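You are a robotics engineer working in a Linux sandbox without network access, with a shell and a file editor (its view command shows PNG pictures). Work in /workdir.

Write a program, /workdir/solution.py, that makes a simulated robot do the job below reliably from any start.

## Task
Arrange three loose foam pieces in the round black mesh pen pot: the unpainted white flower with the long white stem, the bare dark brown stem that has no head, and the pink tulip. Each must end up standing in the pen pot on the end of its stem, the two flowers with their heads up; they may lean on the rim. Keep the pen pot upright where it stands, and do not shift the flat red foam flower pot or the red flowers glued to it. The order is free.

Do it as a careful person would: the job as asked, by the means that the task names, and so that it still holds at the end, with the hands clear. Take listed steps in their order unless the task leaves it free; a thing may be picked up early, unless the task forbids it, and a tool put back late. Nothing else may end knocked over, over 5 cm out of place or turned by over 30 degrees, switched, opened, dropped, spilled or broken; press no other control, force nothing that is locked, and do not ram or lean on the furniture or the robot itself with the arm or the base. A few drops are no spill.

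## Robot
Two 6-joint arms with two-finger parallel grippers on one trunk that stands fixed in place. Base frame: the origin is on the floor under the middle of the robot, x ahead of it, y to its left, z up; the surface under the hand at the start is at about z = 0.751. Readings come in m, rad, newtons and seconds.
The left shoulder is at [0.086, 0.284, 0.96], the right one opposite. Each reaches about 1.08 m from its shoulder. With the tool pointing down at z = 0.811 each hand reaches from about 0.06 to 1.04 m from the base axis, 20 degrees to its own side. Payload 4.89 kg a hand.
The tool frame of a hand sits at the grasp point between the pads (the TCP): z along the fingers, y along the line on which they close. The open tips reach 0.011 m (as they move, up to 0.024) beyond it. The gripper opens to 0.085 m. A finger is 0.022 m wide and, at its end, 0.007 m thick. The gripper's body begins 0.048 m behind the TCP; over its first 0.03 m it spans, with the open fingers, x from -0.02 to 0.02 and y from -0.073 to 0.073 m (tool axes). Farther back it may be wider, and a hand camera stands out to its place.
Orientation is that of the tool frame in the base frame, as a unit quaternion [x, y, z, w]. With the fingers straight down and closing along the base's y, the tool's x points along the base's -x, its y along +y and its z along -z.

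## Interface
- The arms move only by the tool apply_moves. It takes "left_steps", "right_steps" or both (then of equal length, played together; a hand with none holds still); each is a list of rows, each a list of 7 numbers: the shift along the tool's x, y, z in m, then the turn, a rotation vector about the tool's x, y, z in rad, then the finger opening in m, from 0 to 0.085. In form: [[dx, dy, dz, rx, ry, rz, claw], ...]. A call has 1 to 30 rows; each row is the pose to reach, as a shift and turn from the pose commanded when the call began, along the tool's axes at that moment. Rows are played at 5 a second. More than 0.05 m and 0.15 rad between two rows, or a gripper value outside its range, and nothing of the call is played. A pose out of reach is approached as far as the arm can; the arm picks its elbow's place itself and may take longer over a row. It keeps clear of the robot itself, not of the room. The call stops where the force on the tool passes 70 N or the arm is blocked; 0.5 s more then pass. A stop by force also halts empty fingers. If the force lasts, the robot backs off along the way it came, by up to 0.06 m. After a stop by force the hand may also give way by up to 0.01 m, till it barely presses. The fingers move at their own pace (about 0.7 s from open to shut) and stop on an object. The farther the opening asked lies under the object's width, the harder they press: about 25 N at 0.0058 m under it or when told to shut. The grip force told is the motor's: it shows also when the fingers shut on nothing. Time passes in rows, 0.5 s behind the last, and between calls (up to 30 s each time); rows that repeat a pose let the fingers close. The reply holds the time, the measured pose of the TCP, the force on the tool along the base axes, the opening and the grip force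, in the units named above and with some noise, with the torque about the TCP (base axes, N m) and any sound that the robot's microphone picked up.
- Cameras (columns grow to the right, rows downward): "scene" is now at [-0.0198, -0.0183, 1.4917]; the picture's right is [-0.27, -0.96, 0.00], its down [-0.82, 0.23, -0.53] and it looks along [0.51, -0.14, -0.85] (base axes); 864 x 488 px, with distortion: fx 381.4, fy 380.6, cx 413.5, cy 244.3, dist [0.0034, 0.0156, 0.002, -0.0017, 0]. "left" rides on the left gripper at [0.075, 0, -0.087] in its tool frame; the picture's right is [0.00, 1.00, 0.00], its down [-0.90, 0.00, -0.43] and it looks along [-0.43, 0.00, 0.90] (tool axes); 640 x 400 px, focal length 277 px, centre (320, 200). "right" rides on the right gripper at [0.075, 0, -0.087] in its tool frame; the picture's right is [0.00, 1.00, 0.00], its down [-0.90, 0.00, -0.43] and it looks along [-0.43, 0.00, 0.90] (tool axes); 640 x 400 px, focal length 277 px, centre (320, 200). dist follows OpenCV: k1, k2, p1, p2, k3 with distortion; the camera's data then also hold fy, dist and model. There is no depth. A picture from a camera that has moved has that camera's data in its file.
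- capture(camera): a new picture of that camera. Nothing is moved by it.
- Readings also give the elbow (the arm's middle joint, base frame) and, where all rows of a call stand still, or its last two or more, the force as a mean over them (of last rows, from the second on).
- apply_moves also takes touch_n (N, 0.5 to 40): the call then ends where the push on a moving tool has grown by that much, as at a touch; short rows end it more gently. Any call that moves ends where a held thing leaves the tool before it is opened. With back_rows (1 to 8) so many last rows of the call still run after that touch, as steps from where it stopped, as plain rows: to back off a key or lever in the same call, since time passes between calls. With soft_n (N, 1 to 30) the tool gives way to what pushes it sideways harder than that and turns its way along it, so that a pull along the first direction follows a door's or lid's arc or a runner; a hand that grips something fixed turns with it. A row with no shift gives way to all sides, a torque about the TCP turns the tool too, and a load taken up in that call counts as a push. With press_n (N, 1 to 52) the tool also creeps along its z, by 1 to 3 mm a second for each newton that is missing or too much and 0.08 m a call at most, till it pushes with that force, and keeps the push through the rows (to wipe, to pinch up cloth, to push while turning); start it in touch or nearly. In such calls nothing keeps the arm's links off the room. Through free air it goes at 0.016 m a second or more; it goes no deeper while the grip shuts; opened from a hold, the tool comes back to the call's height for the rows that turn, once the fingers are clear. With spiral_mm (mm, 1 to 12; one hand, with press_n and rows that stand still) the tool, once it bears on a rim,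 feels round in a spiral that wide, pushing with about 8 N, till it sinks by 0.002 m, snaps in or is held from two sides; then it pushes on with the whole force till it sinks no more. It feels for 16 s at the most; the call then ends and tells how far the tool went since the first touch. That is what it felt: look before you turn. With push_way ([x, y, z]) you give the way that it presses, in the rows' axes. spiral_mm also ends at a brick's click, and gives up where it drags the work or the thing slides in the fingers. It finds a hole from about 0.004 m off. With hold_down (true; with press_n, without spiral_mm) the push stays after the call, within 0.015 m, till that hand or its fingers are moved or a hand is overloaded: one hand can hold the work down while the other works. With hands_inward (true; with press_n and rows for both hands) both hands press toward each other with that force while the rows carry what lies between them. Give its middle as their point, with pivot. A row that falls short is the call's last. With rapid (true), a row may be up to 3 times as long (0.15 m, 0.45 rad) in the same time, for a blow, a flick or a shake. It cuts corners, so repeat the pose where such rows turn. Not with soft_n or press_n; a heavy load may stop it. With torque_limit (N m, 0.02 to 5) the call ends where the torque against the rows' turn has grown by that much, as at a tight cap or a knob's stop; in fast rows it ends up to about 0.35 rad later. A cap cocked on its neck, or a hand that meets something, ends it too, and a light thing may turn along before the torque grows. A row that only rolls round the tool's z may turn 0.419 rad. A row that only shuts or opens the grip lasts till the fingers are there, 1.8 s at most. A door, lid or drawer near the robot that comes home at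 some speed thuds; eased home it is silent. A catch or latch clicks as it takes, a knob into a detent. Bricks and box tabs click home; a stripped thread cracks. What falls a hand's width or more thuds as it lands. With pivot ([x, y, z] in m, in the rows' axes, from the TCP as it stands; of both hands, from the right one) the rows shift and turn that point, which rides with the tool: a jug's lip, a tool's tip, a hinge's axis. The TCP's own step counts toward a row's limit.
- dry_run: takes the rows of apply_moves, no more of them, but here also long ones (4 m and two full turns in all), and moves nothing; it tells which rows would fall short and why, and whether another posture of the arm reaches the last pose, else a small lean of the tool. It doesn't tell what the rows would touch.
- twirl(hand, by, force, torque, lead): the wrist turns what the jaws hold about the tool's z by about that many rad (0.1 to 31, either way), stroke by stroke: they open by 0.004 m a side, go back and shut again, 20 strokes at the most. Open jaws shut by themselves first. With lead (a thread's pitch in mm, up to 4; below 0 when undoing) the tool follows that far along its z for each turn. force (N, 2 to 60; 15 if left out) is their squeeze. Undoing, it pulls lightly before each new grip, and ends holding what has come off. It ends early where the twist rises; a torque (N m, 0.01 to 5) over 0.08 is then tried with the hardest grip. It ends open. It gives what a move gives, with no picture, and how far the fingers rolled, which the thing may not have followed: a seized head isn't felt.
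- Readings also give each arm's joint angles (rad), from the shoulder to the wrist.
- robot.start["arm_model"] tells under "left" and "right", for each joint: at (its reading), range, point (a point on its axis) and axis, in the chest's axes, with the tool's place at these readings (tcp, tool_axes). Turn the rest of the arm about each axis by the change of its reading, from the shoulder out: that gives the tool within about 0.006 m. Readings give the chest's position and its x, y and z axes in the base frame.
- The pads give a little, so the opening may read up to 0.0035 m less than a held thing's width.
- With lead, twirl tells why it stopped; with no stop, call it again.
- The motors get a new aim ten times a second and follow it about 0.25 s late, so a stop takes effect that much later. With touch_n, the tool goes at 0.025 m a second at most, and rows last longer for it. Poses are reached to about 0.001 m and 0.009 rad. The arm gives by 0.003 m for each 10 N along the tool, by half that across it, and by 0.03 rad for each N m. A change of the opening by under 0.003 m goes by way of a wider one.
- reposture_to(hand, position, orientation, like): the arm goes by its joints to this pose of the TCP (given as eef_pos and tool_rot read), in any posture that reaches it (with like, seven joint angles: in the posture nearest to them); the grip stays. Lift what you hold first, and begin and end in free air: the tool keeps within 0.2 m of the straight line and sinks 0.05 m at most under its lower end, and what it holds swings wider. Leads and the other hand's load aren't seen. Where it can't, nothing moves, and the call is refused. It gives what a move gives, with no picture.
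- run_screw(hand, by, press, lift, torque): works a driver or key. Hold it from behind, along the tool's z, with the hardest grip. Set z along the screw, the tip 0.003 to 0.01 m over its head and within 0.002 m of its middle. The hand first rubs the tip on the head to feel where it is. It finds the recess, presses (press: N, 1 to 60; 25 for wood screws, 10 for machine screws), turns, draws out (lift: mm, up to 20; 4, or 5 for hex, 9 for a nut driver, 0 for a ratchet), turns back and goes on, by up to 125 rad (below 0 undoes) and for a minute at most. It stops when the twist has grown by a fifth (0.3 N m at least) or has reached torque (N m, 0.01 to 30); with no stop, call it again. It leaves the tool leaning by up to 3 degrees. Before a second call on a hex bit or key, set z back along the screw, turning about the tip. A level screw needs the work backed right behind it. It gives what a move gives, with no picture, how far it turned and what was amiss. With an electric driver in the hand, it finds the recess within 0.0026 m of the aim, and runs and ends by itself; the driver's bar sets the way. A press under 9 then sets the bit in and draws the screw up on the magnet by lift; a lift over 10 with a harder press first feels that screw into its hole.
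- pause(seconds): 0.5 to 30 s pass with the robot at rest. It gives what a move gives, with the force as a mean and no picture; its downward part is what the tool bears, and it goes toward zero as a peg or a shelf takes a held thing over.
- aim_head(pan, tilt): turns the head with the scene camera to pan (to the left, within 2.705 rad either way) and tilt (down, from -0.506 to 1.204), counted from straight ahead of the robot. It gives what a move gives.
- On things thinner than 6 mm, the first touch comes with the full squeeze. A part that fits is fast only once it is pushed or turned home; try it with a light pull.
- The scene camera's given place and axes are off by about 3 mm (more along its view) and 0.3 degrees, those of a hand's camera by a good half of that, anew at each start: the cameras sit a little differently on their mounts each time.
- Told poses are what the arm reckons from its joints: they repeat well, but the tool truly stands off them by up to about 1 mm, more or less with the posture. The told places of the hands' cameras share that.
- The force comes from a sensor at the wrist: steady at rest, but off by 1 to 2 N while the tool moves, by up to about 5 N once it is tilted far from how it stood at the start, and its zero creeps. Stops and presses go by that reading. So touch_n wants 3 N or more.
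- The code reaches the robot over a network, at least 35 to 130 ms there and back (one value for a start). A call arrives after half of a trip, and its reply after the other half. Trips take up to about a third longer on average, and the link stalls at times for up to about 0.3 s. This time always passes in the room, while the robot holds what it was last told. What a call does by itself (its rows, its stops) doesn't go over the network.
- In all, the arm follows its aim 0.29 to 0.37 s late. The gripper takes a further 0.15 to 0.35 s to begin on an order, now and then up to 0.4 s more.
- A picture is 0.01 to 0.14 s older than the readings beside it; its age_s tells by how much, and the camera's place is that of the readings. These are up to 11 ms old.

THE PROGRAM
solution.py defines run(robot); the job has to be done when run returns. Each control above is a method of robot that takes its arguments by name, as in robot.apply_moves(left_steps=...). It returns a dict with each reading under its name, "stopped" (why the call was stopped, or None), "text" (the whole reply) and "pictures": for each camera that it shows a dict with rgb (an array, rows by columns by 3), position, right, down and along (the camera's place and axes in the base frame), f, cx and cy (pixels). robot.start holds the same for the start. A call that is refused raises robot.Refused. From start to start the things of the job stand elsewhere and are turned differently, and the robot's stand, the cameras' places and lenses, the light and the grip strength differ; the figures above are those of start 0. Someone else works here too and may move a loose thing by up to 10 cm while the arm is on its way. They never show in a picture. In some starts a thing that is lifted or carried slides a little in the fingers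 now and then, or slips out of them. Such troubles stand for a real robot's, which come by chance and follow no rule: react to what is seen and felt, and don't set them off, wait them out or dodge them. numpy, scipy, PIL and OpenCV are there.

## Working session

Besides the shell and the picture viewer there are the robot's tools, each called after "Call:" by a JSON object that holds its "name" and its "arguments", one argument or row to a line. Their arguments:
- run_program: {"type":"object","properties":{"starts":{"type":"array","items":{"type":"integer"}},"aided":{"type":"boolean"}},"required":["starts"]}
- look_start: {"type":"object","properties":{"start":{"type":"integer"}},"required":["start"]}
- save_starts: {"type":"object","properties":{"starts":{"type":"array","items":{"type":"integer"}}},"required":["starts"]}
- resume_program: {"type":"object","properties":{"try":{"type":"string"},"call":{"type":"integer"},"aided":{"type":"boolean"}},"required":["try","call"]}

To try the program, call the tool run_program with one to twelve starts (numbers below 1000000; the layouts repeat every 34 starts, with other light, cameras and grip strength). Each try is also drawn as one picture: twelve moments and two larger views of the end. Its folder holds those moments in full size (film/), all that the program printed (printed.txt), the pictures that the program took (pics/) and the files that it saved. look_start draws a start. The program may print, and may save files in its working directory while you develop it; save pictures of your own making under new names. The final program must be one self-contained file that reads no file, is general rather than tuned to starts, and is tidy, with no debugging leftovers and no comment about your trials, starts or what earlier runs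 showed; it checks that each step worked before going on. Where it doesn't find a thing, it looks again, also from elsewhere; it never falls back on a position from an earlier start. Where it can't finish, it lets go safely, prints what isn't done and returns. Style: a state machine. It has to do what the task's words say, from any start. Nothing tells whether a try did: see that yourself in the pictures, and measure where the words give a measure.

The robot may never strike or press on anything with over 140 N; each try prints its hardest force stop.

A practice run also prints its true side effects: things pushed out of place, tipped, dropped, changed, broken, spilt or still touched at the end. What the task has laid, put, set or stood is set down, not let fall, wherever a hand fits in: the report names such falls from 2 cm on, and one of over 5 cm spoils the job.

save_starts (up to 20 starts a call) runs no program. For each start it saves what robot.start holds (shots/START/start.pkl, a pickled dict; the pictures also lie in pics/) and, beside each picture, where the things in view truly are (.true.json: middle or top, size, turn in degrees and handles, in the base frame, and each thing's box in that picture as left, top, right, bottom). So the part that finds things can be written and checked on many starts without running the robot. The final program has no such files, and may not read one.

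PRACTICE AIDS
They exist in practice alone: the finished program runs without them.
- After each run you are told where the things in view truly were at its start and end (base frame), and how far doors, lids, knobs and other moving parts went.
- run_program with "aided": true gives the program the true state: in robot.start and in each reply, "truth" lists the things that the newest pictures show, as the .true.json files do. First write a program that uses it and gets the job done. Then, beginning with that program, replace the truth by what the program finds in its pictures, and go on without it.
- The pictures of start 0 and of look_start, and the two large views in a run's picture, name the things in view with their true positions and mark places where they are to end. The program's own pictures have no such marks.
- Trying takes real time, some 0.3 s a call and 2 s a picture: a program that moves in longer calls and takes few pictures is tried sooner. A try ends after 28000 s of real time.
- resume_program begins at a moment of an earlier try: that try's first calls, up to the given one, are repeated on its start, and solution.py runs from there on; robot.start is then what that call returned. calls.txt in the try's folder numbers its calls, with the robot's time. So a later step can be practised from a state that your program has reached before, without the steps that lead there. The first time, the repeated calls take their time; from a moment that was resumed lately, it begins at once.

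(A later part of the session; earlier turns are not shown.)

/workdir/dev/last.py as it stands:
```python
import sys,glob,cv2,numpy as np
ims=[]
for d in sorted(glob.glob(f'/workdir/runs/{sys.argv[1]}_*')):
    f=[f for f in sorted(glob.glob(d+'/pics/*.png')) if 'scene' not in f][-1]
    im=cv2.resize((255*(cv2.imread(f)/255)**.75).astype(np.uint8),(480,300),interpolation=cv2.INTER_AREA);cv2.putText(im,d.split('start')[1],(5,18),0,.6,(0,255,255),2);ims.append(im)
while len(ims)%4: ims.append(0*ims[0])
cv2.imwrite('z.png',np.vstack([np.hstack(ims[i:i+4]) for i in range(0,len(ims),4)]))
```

Call:
{"name": "run_program", "arguments": {
  "starts": [309,312,315,318,321,324,327,330,333,336,340]
}}

```text
start 309: the program ran to its end; ended at 350 s after 120 calls; force stops 0; side effects: none; picture: runs/032_start309/film.png
truly, at the start (base frame, m): unpainted foam flower middle [0.44, -0.326, 0.755], turned -146.0 degrees; pen pot top [0.445, 0.111, 0.754], turned 177.0 degrees; foam stem middle [0.439, 0.489, 0.755], turned -134.0 degrees; foam tulip middle [0.748, 0.004, 0.799], turned 89.0 degrees; foam offcut middle [0.729, 0.351, 0.819], turned 96.0 degrees; foam offcut middle [0.772, 0.228, 0.823], turned 94.0 degrees; foam offcut middle [0.754, 0.328, 0.81], turned 144.0 degrees; foam offcut middle [0.728, 0.233, 0.789], turned 2.0 degrees; foam offcut middle [0.781, 0.222, 0.806], turned 67.0 degrees; foam flower middle [0.861, -0.124, 0.791], turned 90.0 degrees; foam flower middle [0.859, -0.046, 0.791], turned 90.0 degrees; pen pot middle [0.445, 0.111, 0.799], turned 177.0 degrees; foam offcut middle [0.828, 0.357, 0.828], turned 121.0 degrees; foam offcut middle [0.742, 0.417, 0.786], turned 65.0 degrees; foam flower middle [0.856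, 0.033, 0.791], turned 90.0 degrees; foam offcut middle [0.83, 0.338, 0.806], turned 101.0 degrees
truly, at the end (base frame, m): unpainted foam flower middle [0.381, 0.087, 0.899], turned 11.0 degrees; pen pot top [0.445, 0.111, 0.754], turned 177.0 degrees; foam stem middle [0.482, 0.11, 0.848], turned -167.0 degrees; foam tulip middle [0.367, 0.147, 0.892], turned 157.0 degrees
truly, parts that move: wooden box lid turns from 0 (shut) to 100 (open) degrees: -0 at the start, -0 to -0 on the way, -0 at the end
All three pieces stand in the pen pot.

start 312: the program ran to its end; ended at 390 s after 134 calls; force stops 0; side effects: none; picture: runs/032_start312/film.png
truly, at the start (base frame, m): unpainted foam flower middle [0.34, -0.177, 0.755], turned 5.0 degrees; pen pot top [0.425, 0.083, 0.754], turned 152.0 degrees; foam stem middle [0.446, 0.183, 0.755], turned 6.0 degrees; foam tulip middle [0.698, -0.046, 0.799], turned 89.0 degrees; foam offcut middle [0.679, 0.301, 0.819], turned 96.0 degrees; foam offcut middle [0.704, 0.278, 0.81], turned 144.0 degrees; foam offcut middle [0.722, 0.178, 0.823], turned 94.0 degrees; foam offcut middle [0.778, 0.307, 0.828], turned 121.0 degrees; foam offcut middle [0.678, 0.183, 0.789], turned 2.0 degrees; foam offcut middle [0.731, 0.172, 0.806], turned 67.0 degrees; foam offcut middle [0.692, 0.367, 0.786], turned 65.0 degrees; foam scrap middle [0.74, 0.357, 0.793], turned 102.0 degrees; foam bar middle [0.731, 0.378, 0.795], turned 29.0 degrees; foam offcut middle [0.78, 0.288, 0.806], turned 101.0 degrees; foam offcut middle [0.792, 0.298, 0.79], turned 55.0 degrees; foam leaf middle [0.806, 0.21, 0.786], turned 177.0 degrees
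truly, at the end (base frame, m): unpainted foam flower middle [0.351, 0.095, 0.892], turned -13.0 degrees; pen pot top [0.423, 0.083, 0.754], turned 152.0 degrees; foam stem middle [0.46, 0.089, 0.848], turned -6.0 degrees; foam tulip middle [0.512, 0.063, 0.893], turned -13.0 degrees
truly, parts that move: wooden box lid turns from 0 (shut) to 100 (open) degrees: -0 at the start, -0 to -0 on the way, -0 at the end
LOWER (brown stem): it has slid in the fingers
All three pieces stand in the pen pot.

start 315: the program ran to its end; ended at 381 s after 125 calls; force stops 0; side effects: none; picture: runs/032_start315/film.png
truly, at the start (base frame, m): unpainted foam flower middle [0.405, -0.207, 0.755], turned -15.0 degrees; pen pot top [0.346, 0.032, 0.754], turned -85.0 degrees; foam stem middle [0.429, 0.213, 0.755], turned 58.0 degrees; foam tulip middle [0.648, -0.096, 0.799], turned 89.0 degrees; foam offcut middle [0.629, 0.251, 0.819], turned 96.0 degrees; foam offcut middle [0.654, 0.229, 0.81], turned 144.0 degrees; foam offcut middle [0.672, 0.129, 0.823], turned 94.0 degrees; foam flower middle [0.761, -0.223, 0.791], turned 90.0 degrees; foam flower middle [0.805, -0.263, 0.791], turned 90.0 degrees; foam offcut middle [0.628, 0.133, 0.789], turned 3.0 degrees; foam offcut middle [0.728, 0.257, 0.828], turned 121.0 degrees; foam offcut middle [0.681, 0.122, 0.806], turned 67.0 degrees; wooden box lid middle [0.65, -0.526, 0.819], turned to -0.0 degrees (shut 0.0, open 100.0); foam offcut middle [0.642, 0.317, 0.786], turned 65.0 degrees; foam flower middle [0.759, -0.145, 0.791], turned 90.0 degrees; foam bar middle [0.681, 0.328, 0.795], turned 29.0 degrees
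truly, at the end (base frame, m): unpainted foam flower middle [0.288, -0.013, 0.892], turned 44.0 degrees; foam stem middle [0.373, 0.056, 0.848], turned 28.0 degrees; foam tulip middle [0.424, 0.068, 0.891], turned 21.0 degrees
truly, parts that move: wooden box lid turns from 0 (shut) to 100 (open) degrees: -0 at the start, -0 to -0 on the way, -0 at the end
All three pieces stand in the pen pot.

start 318: the program ran to its end; ended at 381 s after 133 calls; force stops 0; side effects: none; picture: runs/032_start318/film.png
truly, at the start (base frame, m): unpainted foam flower middle [0.391, -0.361, 0.755], turned -150.0 degrees; foam stem middle [0.429, 0.168, 0.755], turned -98.0 degrees; foam tulip middle [0.698, -0.096, 0.799], turned 89.0 degrees; foam offcut middle [0.679, 0.251, 0.819], turned 96.0 degrees; foam offcut middle [0.722, 0.129, 0.823], turned 94.0 degrees; foam offcut middle [0.704, 0.229, 0.81], turned 144.0 degrees; foam offcut middle [0.778, 0.257, 0.828], turned 121.0 degrees; foam offcut middle [0.731, 0.122, 0.806], turned 67.0 degrees; foam offcut middle [0.678, 0.133, 0.789], turned 3.0 degrees; foam offcut middle [0.78, 0.238, 0.806], turned 101.0 degrees; foam scrap middle [0.739, 0.307, 0.793], turned 102.0 degrees; foam offcut middle [0.692, 0.317, 0.786], turned 65.0 degrees; foam offcut middle [0.792, 0.248, 0.79], turned 55.0 degrees; foam bar middle [0.731, 0.328, 0.795], turned 29.0 degrees; foam leaf middle [0.806, 0.16, 0.786], turned 177.0 degrees; unpainted foam leaf middle [0.86, 0.148, 0.8], turned 15.0 degrees
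truly, at the end (base frame, m): unpainted foam flower middle [0.264, 0.12, 0.892], turned 15.0 degrees; pen pot top [0.327, 0.091, 0.754], turned -124.0 degrees; foam stem middle [0.359, 0.074, 0.846], turned 152.0 degrees; foam tulip middle [0.394, 0.042, 0.895], turned -27.0 degrees
truly, parts that move: wooden box lid turns from 0 (shut) to 100 (open) degrees: -0 at the start, -0 to -0 on the way, -0 at the end
LOWER (white flower): the pen pot has moved
All three pieces stand in the pen pot.

start 321: the program ran to its end; ended at 348 s after 122 calls; force stops 0; side effects: none; picture: runs/032_start321/film.png
truly, at the start (base frame, m): unpainted foam flower middle [0.538, -0.266, 0.756], turned -6.0 degrees; pen pot top [0.403, 0.085, 0.754], turned -80.0 degrees; foam stem middle [0.359, 0.263, 0.755], turned 69.0 degrees; foam tulip middle [0.698, 0.004, 0.799], turned 89.0 degrees; foam offcut middle [0.679, 0.351, 0.819], turned 96.0 degrees; foam offcut middle [0.722, 0.228, 0.823], turned 94.0 degrees; foam offcut middle [0.704, 0.328, 0.81], turned 144.0 degrees; foam offcut middle [0.678, 0.233, 0.789], turned 2.0 degrees; foam offcut middle [0.731, 0.222, 0.806], turned 67.0 degrees; foam offcut middle [0.778, 0.357, 0.828], turned 121.0 degrees; foam flower middle [0.811, -0.124, 0.791], turned 90.0 degrees; foam offcut middle [0.78, 0.338, 0.806], turned 101.0 degrees; foam flower middle [0.854, -0.163, 0.791], turned 90.0 degrees; foam scrap middle [0.74, 0.407, 0.793], turned 102.0 degrees; foam offcut middle [0.692, 0.417, 0.786], turned 65.0 degrees; foam bar middle [0.731, 0.428, 0.795], turned 29.0 degrees
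truly, at the end (base frame, m): unpainted foam flower middle [0.331, 0.104, 0.894], turned -5.0 degrees; pen pot top [0.403, 0.085, 0.754], turned -80.0 degrees; foam stem middle [0.377, 0.11, 0.85], turned 153.0 degrees; foam tulip middle [0.49, 0.065, 0.891], turned -6.0 degrees
truly, parts that move: wooden box lid turns from 0 (shut) to 100 (open) degrees: -0 at the start, -0 to -0 on the way, -0 at the end
All three pieces stand in the pen pot.

start 324: the program ran to its end; ended at 380 s after 124 calls; force stops 0; side effects: none; picture: runs/032_start324/film.png
truly, at the start (base frame, m): unpainted foam flower middle [0.403, -0.43, 0.755], turned 4.0 degrees; pen pot top [0.326, 0.045, 0.754], turned 54.0 degrees; foam stem middle [0.371, 0.232, 0.755], turned -142.0 degrees; foam tulip middle [0.698, -0.096, 0.799], turned 89.0 degrees; wooden box lid middle [0.7, -0.526, 0.819], turned to -0.0 degrees (shut 0.0, open 100.0); foam offcut middle [0.722, 0.129, 0.823], turned 94.0 degrees; foam offcut middle [0.678, 0.133, 0.789], turned 3.0 degrees; foam offcut middle [0.679, 0.251, 0.819], turned 96.0 degrees; foam flower middle [0.811, -0.223, 0.791], turned 90.0 degrees; wooden box middle [0.7, -0.526, 0.781], turned 85.0 degrees; foam flower middle [0.855, -0.263, 0.791], turned 90.0 degrees; foam offcut middle [0.731, 0.122, 0.806], turned 67.0 degrees; foam offcut middle [0.704, 0.229, 0.81], turned 144.0 degrees; foam flower middle [0.809, -0.145, 0.791], turned 90.0 degrees; foam offcut middle [0.778, 0.257, 0.828], turned 121.0 degrees; pen pot middle [0.326, 0.045, 0.799], turned 54.0 degrees
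truly, at the end (base frame, m): unpainted foam flower middle [0.259, 0.033, 0.895], turned 50.0 degrees; pen pot top [0.326, 0.045, 0.754], turned 54.0 degrees; foam stem middle [0.362, 0.043, 0.846], turned 174.0 degrees; foam tulip middle [0.407, 0.018, 0.895], turned -19.0 degrees
truly, parts that move: wooden box lid turns from 0 (shut) to 100 (open) degrees: -0 at the start, -0 to -0 on the way, -0 at the end
All three pieces stand in the pen pot.

start 327: the program ran to its end; ended at 365 s after 125 calls; force stops 0; side effects: none; picture: runs/032_start327/film.png
truly, at the start (base frame, m): unpainted foam flower middle [0.372, -0.391, 0.755], turned -153.0 degrees; pen pot top [0.465, -0.147, 0.754], turned -90.0 degrees; foam stem middle [0.377, 0.137, 0.755], turned 0.0 degrees; foam tulip middle [0.698, -0.096, 0.799], turned 89.0 degrees; foam offcut middle [0.722, 0.129, 0.823], turned 94.0 degrees; foam offcut middle [0.678, 0.133, 0.789], turned 3.0 degrees; foam offcut middle [0.731, 0.122, 0.806], turned 67.0 degrees; wooden box lid middle [0.7, -0.526, 0.819], turned to -0.0 degrees (shut 0.0, open 100.0); pen pot middle [0.465, -0.147, 0.799], turned -90.0 degrees; foam flower middle [0.806, -0.067, 0.791], turned 90.0 degrees; foam flower middle [0.835, -0.016, 0.791], turned 90.0 degrees; foam flower middle [0.809, -0.145, 0.791], turned 90.0 degrees; foam offcut middle [0.679, 0.251, 0.819], turned 96.0 degrees; wooden box middle [0.7, -0.526, 0.781], turned 85.0 degrees; foam offcut middle [0.704, 0.229, 0.81], turned 144.0 degrees; foam leaf middle [0.797, 0.067, 0.785], turned 126.0 degrees
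truly, at the end (base frame, m): unpainted foam flower middle [0.394, -0.141, 0.893], turned -16.0 degrees; pen pot top [0.465, -0.147, 0.754], turned -90.0 degrees; foam stem middle [0.432, -0.131, 0.847], turned 164.0 degrees; foam tulip middle [0.546, -0.175, 0.891], turned -15.0 degrees
truly, parts that move: wooden box lid turns from 0 (shut) to 100 (open) degrees: -0 at the start, -0 to -0 on the way, -0 at the end
All three pieces stand in the pen pot.

start 330: the program ran to its end; ended at 427 s after 132 calls; force stops 0; side effects: none; picture: runs/032_start330/film.png
truly, at the start (base frame, m): unpainted foam flower middle [0.498, -0.279, 0.755], turned -178.0 degrees; pen pot top [0.575, 0.149, 0.754], turned -45.0 degrees; foam stem middle [0.597, 0.358, 0.755], turned -99.0 degrees; foam tulip middle [0.848, 0.004, 0.799], turned 89.0 degrees; pen pot middle [0.575, 0.149, 0.799], turned -45.0 degrees; foam offcut middle [0.829, 0.351, 0.819], turned 96.0 degrees; foam offcut middle [0.828, 0.233, 0.789], turned 2.0 degrees; foam offcut middle [0.872, 0.228, 0.823], turned 94.0 degrees; foam offcut middle [0.854, 0.328, 0.81], turned 144.0 degrees; foam offcut middle [0.881, 0.222, 0.806], turned 67.0 degrees; foam flower middle [0.961, -0.124, 0.791], turned 90.0 degrees; foam offcut middle [0.842, 0.417, 0.786], turned 65.0 degrees; foam flower middle [0.959, -0.046, 0.791], turned 90.0 degrees; foam offcut middle [0.928, 0.357, 0.828], turned 121.0 degrees; foam scrap middle [0.89, 0.407, 0.793], turned 102.0 degrees; foam bar middle [0.881, 0.428, 0.795], turned 29.0 degrees
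truly, at the end (base frame, m): unpainted foam flower middle [0.505, 0.14, 0.894], turned -3.0 degrees; pen pot top [0.575, 0.149, 0.754], turned -45.0 degrees; foam stem middle [0.611, 0.154, 0.846], turned 179.0 degrees; foam tulip middle [0.66, 0.142, 0.891], turned 0.0 degrees
truly, parts that move: wooden box lid turns from 0 (shut) to 100 (open) degrees: -0 at the start, -0 to -0 on the way, -0 at the end
All three pieces stand in the pen pot.

start 333: the program ran to its end; ended at 365 s after 126 calls; force stops 0; side effects: none; picture: runs/032_start333/film.png
truly, at the start (base frame, m): unpainted foam flower middle [0.438, -0.192, 0.755], turned -160.0 degrees; foam stem middle [0.349, 0.367, 0.755], turned -167.0 degrees; foam tulip middle [0.648, 0.004, 0.799], turned 89.0 degrees; foam offcut middle [0.629, 0.351, 0.819], turned 96.0 degrees; foam offcut middle [0.654, 0.328, 0.81], turned 144.0 degrees; foam offcut middle [0.728, 0.357, 0.828], turned 121.0 degrees; foam offcut middle [0.642, 0.417, 0.786], turned 65.0 degrees; foam bar middle [0.681, 0.428, 0.795], turned 29.0 degrees; foam scrap middle [0.69, 0.407, 0.793], turned 102.0 degrees; foam offcut middle [0.73, 0.338, 0.806], turned 101.0 degrees; foam offcut middle [0.672, 0.228, 0.823], turned 94.0 degrees; foam offcut middle [0.742, 0.348, 0.79], turned 55.0 degrees; foam offcut middle [0.628, 0.233, 0.789], turned 2.0 degrees; foam offcut middle [0.681, 0.222, 0.806], turned 67.0 degrees; foam flower middle [0.761, -0.124, 0.791], turned 90.0 degrees; hot glue stick middle [0.794, 0.431, 0.785], turned 121.0 degrees
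truly, at the end (base frame, m): unpainted foam flower middle [0.218, 0.127, 0.891], turned 26.0 degrees; pen pot top [0.289, 0.124, 0.754], turned -85.0 degrees; foam stem middle [0.325, 0.128, 0.846], turned -176.0 degrees; foam tulip middle [0.373, 0.11, 0.895], turned -8.0 degrees
truly, parts that move: wooden box lid turns from 0 (shut) to 100 (open) degrees: -0 at the start, -0 to -0 on the way, -0 at the end
All three pieces stand in the pen pot.

start 336: the program ran to its end; ended at 413 s after 134 calls; force stops 0; side effects: none; picture: runs/032_start336/film.png
truly, at the start (base frame, m): unpainted foam flower middle [0.38, -0.119, 0.756], turned 65.0 degrees; pen pot top [0.444, 0.122, 0.754], turned -16.0 degrees; foam stem middle [0.383, 0.538, 0.755], turned 131.0 degrees; foam tulip middle [0.648, -0.046, 0.799], turned 89.0 degrees; foam flower middle [0.759, -0.096, 0.791], turned 90.0 degrees; foam flower middle [0.761, -0.174, 0.791], turned 90.0 degrees; foam flower middle [0.756, -0.017, 0.791], turned 90.0 degrees; foam flower middle [0.804, -0.213, 0.791], turned 90.0 degrees; foam flower middle [0.785, 0.034, 0.791], turned 90.0 degrees; foam scrap middle [0.821, 0.052, 0.786], turned 133.0 degrees; foam scrap middle [0.805, 0.077, 0.786], turned 134.0 degrees; foam leaf middle [0.747, 0.117, 0.785], turned 126.0 degrees; foam scrap middle [0.829, 0.074, 0.786], turned 45.0 degrees; foam offcut middle [0.672, 0.178, 0.823], turned 94.0 degrees; foam scrap middle [0.82, 0.091, 0.787], turned 148.0 degrees; foam offcut middle [0.681, 0.172, 0.806], turned 67.0 degrees
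truly, at the end (base frame, m): unpainted foam flower middle [0.376, 0.102, 0.899], turned 5.0 degrees; pen pot top [0.442, 0.121, 0.754], turned -17.0 degrees; foam stem middle [0.475, 0.134, 0.848], turned -173.0 degrees; foam tulip middle [0.516, 0.098, 0.9], turned -57.0 degrees
truly, parts that move: lighter child lock slides from 0 (shut) to 6 (open) mm: -0 at the start, -0 to -0 on the way, -0 at the end; lighter trigger slides from 0 (shut) to 9 (open) mm: -0 at the start, -0 to -0 on the way, -0 at the end
APPROACH (brown stem): it has been moved
All three pieces stand in the pen pot.

start 340: the program ran to its end; ended at 337 s after 122 calls; force stops 0; side effects: none; picture: runs/032_start340/film.png
truly, at the start (base frame, m): unpainted foam flower middle [0.502, -0.309, 0.755], turned -6.0 degrees; pen pot top [0.359, 0.1, 0.754], turned 79.0 degrees; foam stem middle [0.439, 0.358, 0.755], turned 1.0 degrees; foam tulip middle [0.698, 0.004, 0.799], turned 89.0 degrees; foam offcut middle [0.679, 0.351, 0.819], turned 96.0 degrees; foam offcut middle [0.704, 0.328, 0.81], turned 144.0 degrees; foam offcut middle [0.778, 0.357, 0.828], turned 121.0 degrees; foam offcut middle [0.722, 0.228, 0.823], turned 94.0 degrees; foam offcut middle [0.692, 0.417, 0.786], turned 65.0 degrees; foam bar middle [0.731, 0.428, 0.795], turned 29.0 degrees; foam flower middle [0.811, -0.124, 0.791], turned 90.0 degrees; foam offcut middle [0.678, 0.233, 0.789], turned 2.0 degrees; foam scrap middle [0.74, 0.407, 0.793], turned 102.0 degrees; foam offcut middle [0.78, 0.338, 0.806], turned 101.0 degrees; foam offcut middle [0.731, 0.222, 0.806], turned 67.0 degrees; wooden box lid middle [0.7, -0.426, 0.819], turned to -0.0 degrees (shut 0.0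, open 100.0)
truly, at the end (base frame, m): unpainted foam flower middle [0.29, 0.082, 0.896], turned 34.0 degrees; pen pot top [0.36, 0.1, 0.754], turned 79.0 degrees; foam stem middle [0.33, 0.12, 0.848], turned 158.0 degrees; foam tulip middle [0.446, 0.1, 0.891], turned 4.0 degrees
truly, parts that move: wooden box lid turns from 0 (shut) to 100 (open) degrees: -0 at the start, -0 to -0 on the way, -0 at the end
All three pieces stand in the pen pot.
```

```bash
cd /workdir/dev; python3 last.py '03[12]'; cd ..; md5sum solution.py runs/032_start340/solution.py; cat runs/03[0-2]_*/printed.txt | sort | uniq -c
```

```text
f5715dcd2ec793ccba5d16c7b6835443  solution.py
f5715dcd2ec793ccba5d16c7b6835443  runs/032_start340/solution.py
      2 AIM (pink tulip): it has swivelled in the fingers
      6 APPROACH (brown stem): it has been moved
      1 APPROACH (pink tulip): it has been moved
     34 All three pieces stand in the pen pot.
      1 CARRY (pink tulip): it slipped out of the fingers
      1 LOWER (brown stem): it has slid in the fingers
      2 LOWER (white flower): the pen pot has moved
```

View /workdir/dev/z.png

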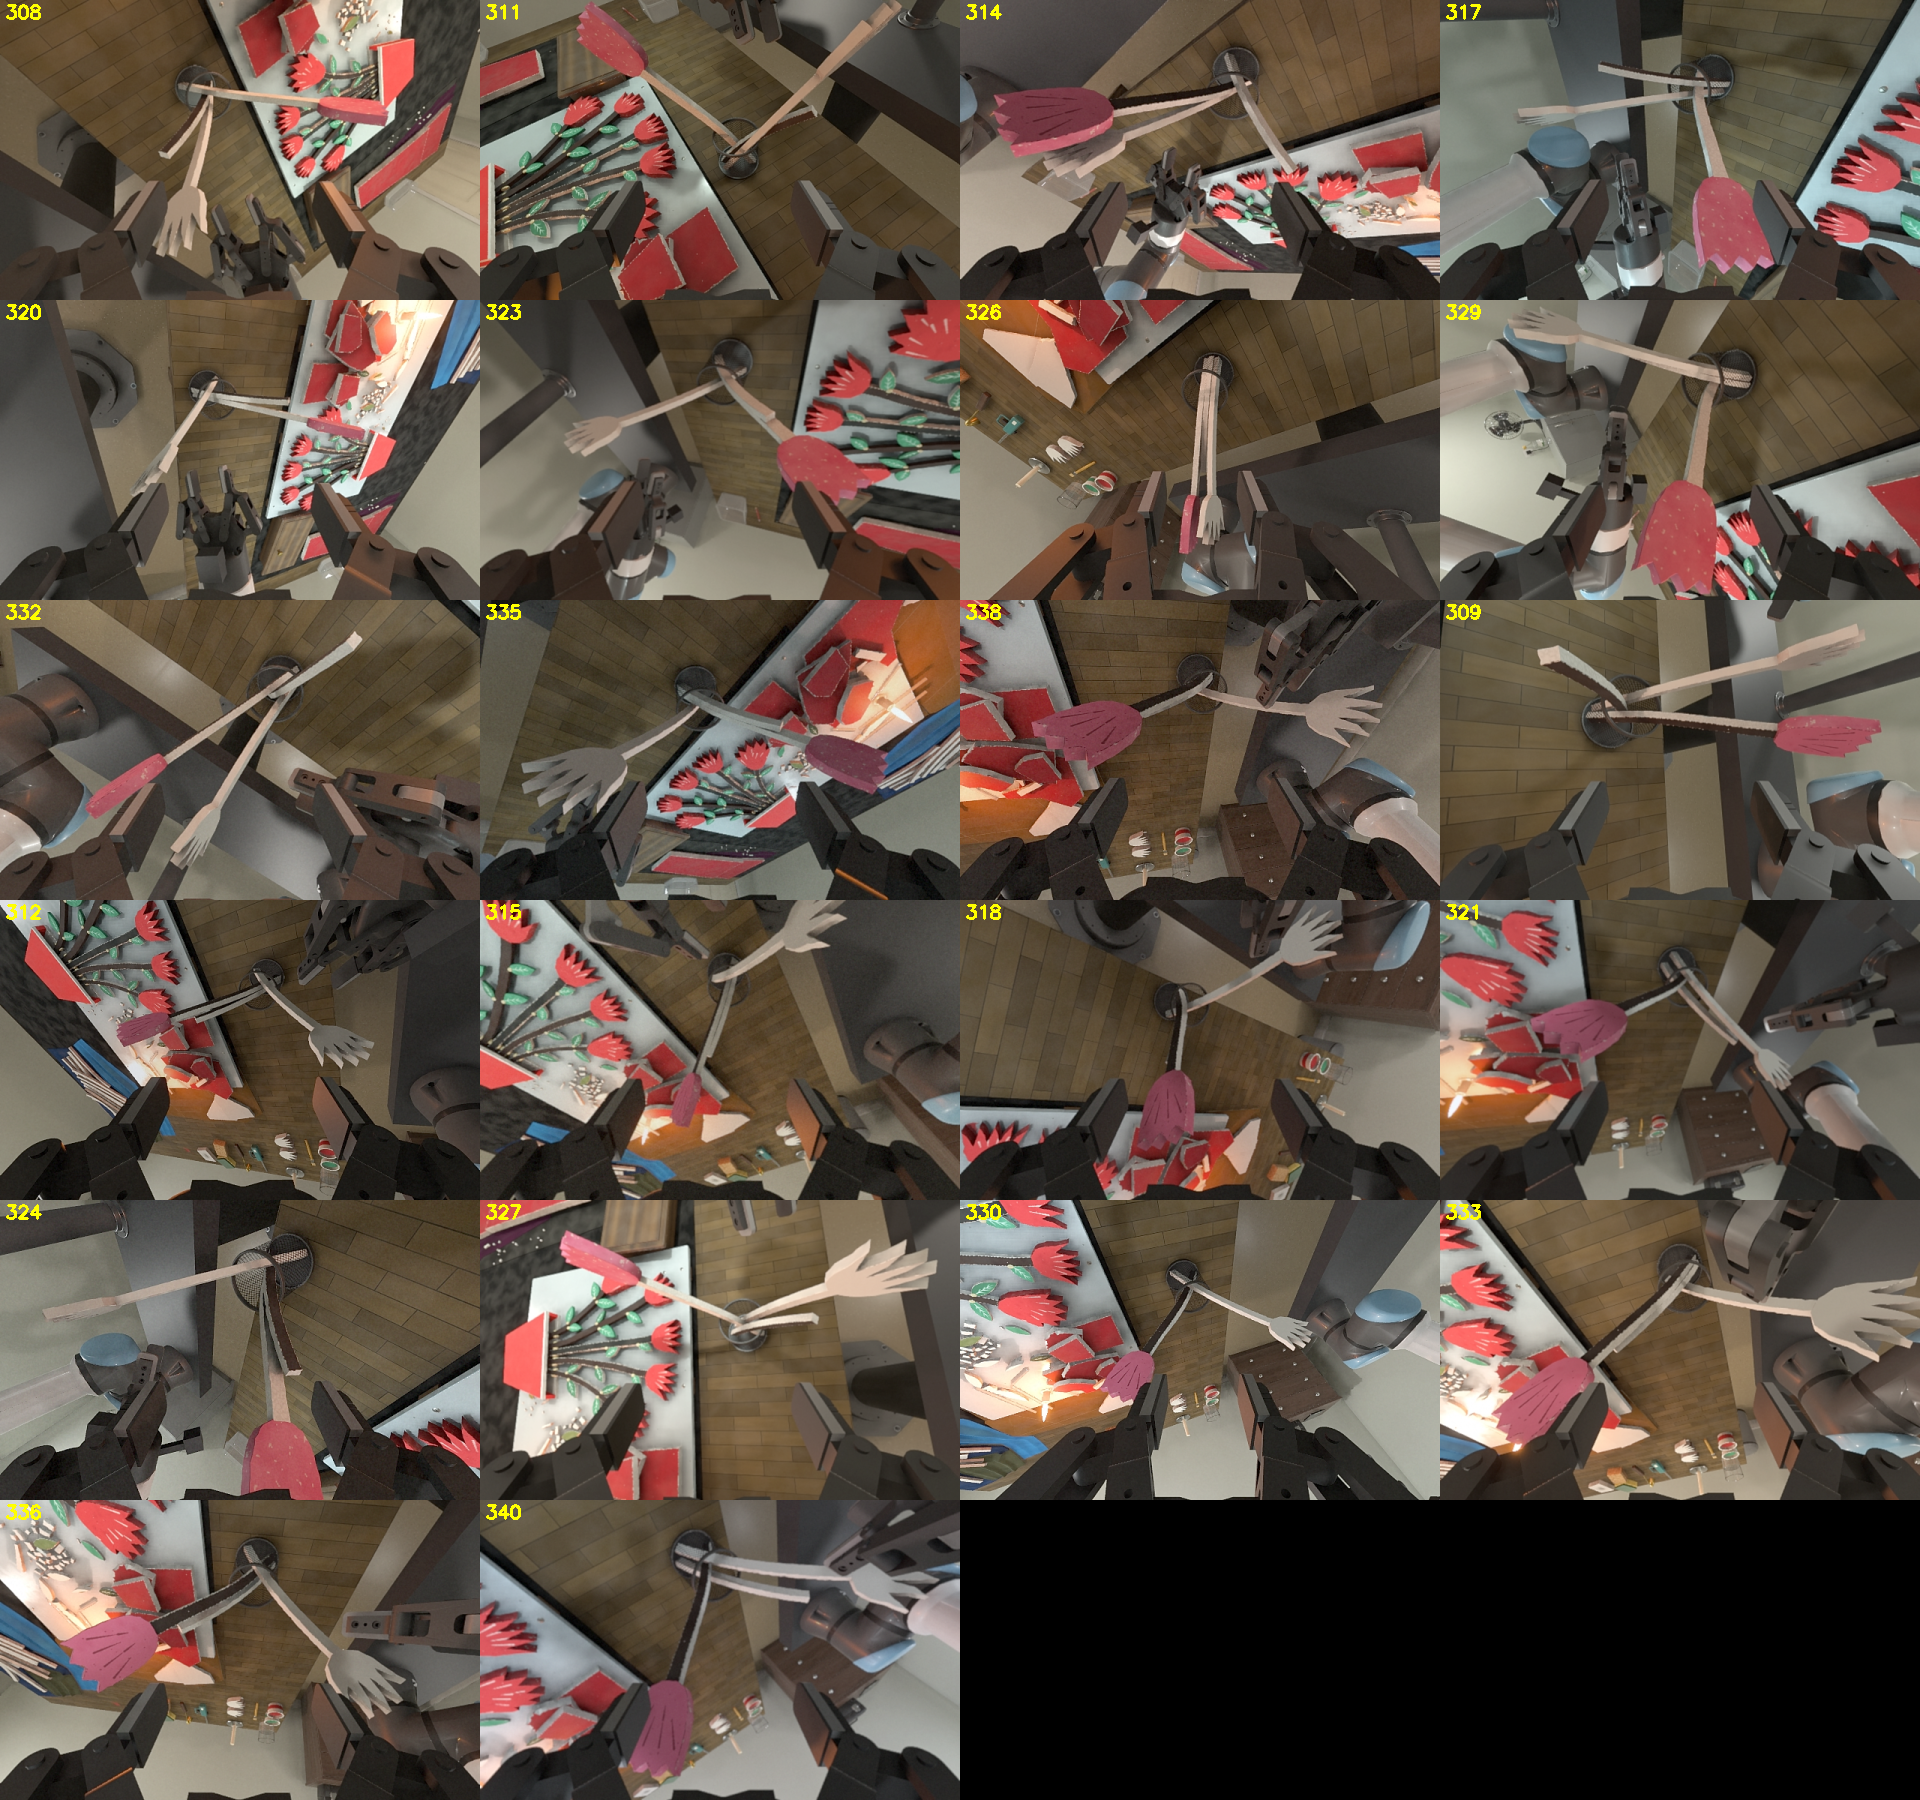

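```bash
cd /workdir; sed -n 56,76p runs/030_start337/calls.txt | cut -c1-110; python3 - <<'E'
import glob,cv2,numpy as np
D='/workdir/runs/030_start337'
ids=[int(l.split()[0]) for l in open(D+'/calls.txt') if 'capture' in l]
fs=[f for f in sorted(glob.glob(D+'/pics/*.png')) if '/000_' not in f];ims=[]
for i,f in zip(ids,fs):
    if 54<=i<=80:
        im=cv2.resize((255*(cv2.imread(f)/255)**.75).astype(np.uint8),(480,300));cv2.putText(im,str(i),(5,18),0,.6,(0,255,255),2);ims.append(im)
ims=ims[:6]
while len(ims)%3: ims.append(0*ims[0])
cv2.imwrite('/workdir/dev/z.png',np.vstack([np.hstack(ims[i:i+3]) for i in range(0,len(ims),3)]))
E
```

```text
56 156.4 s apply_moves
57 161.1 s apply_moves
58 161.2 s capture
59 163.2 s apply_moves
60 163.3 s capture
61 166.2 s apply_moves
62 167.9 s apply_moves
63 169.7 s apply_moves
64 172.4 s apply_moves
65 177.9 s apply_moves
66 179.6 s apply_moves
67 184.3 s apply_moves
68 186.5 s apply_moves
69 189.1 s apply_moves
70 189.2 s capture
71 192.6 s apply_moves
72 192.8 s capture
73 200.1 s apply_moves
74 200.2 s capture
75 205.2 s apply_moves
76 205.3 s capture
```

View /workdir/dev/z.png

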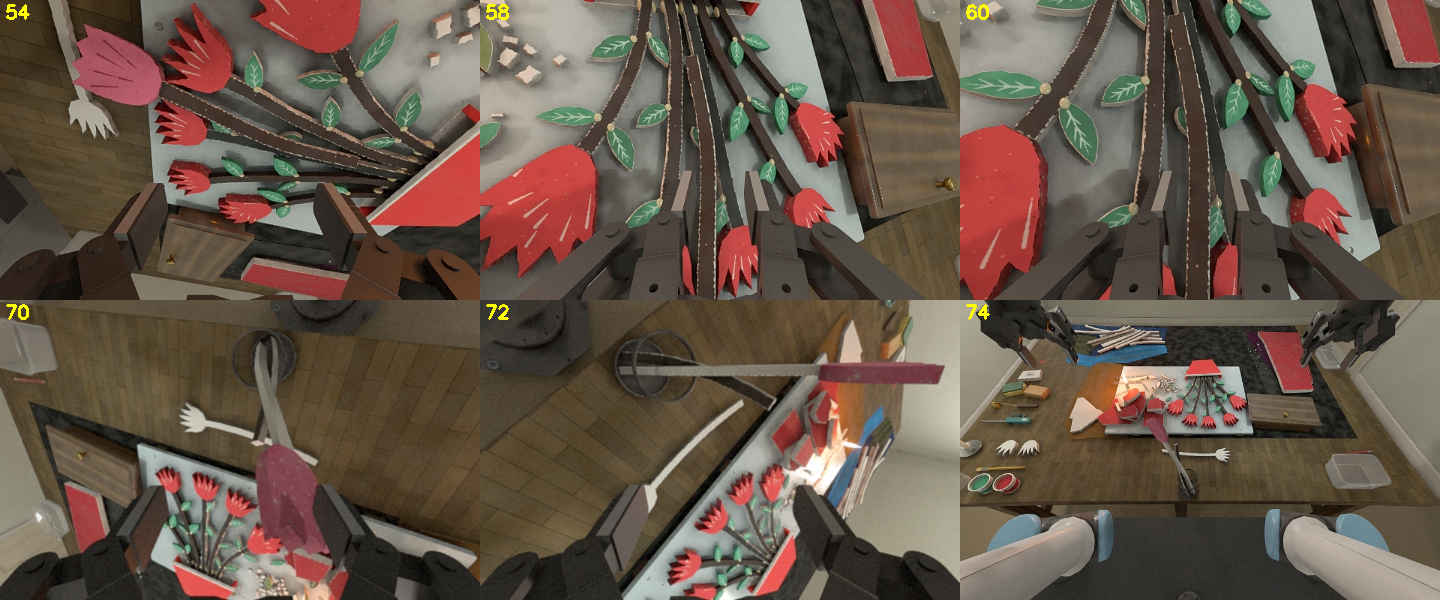

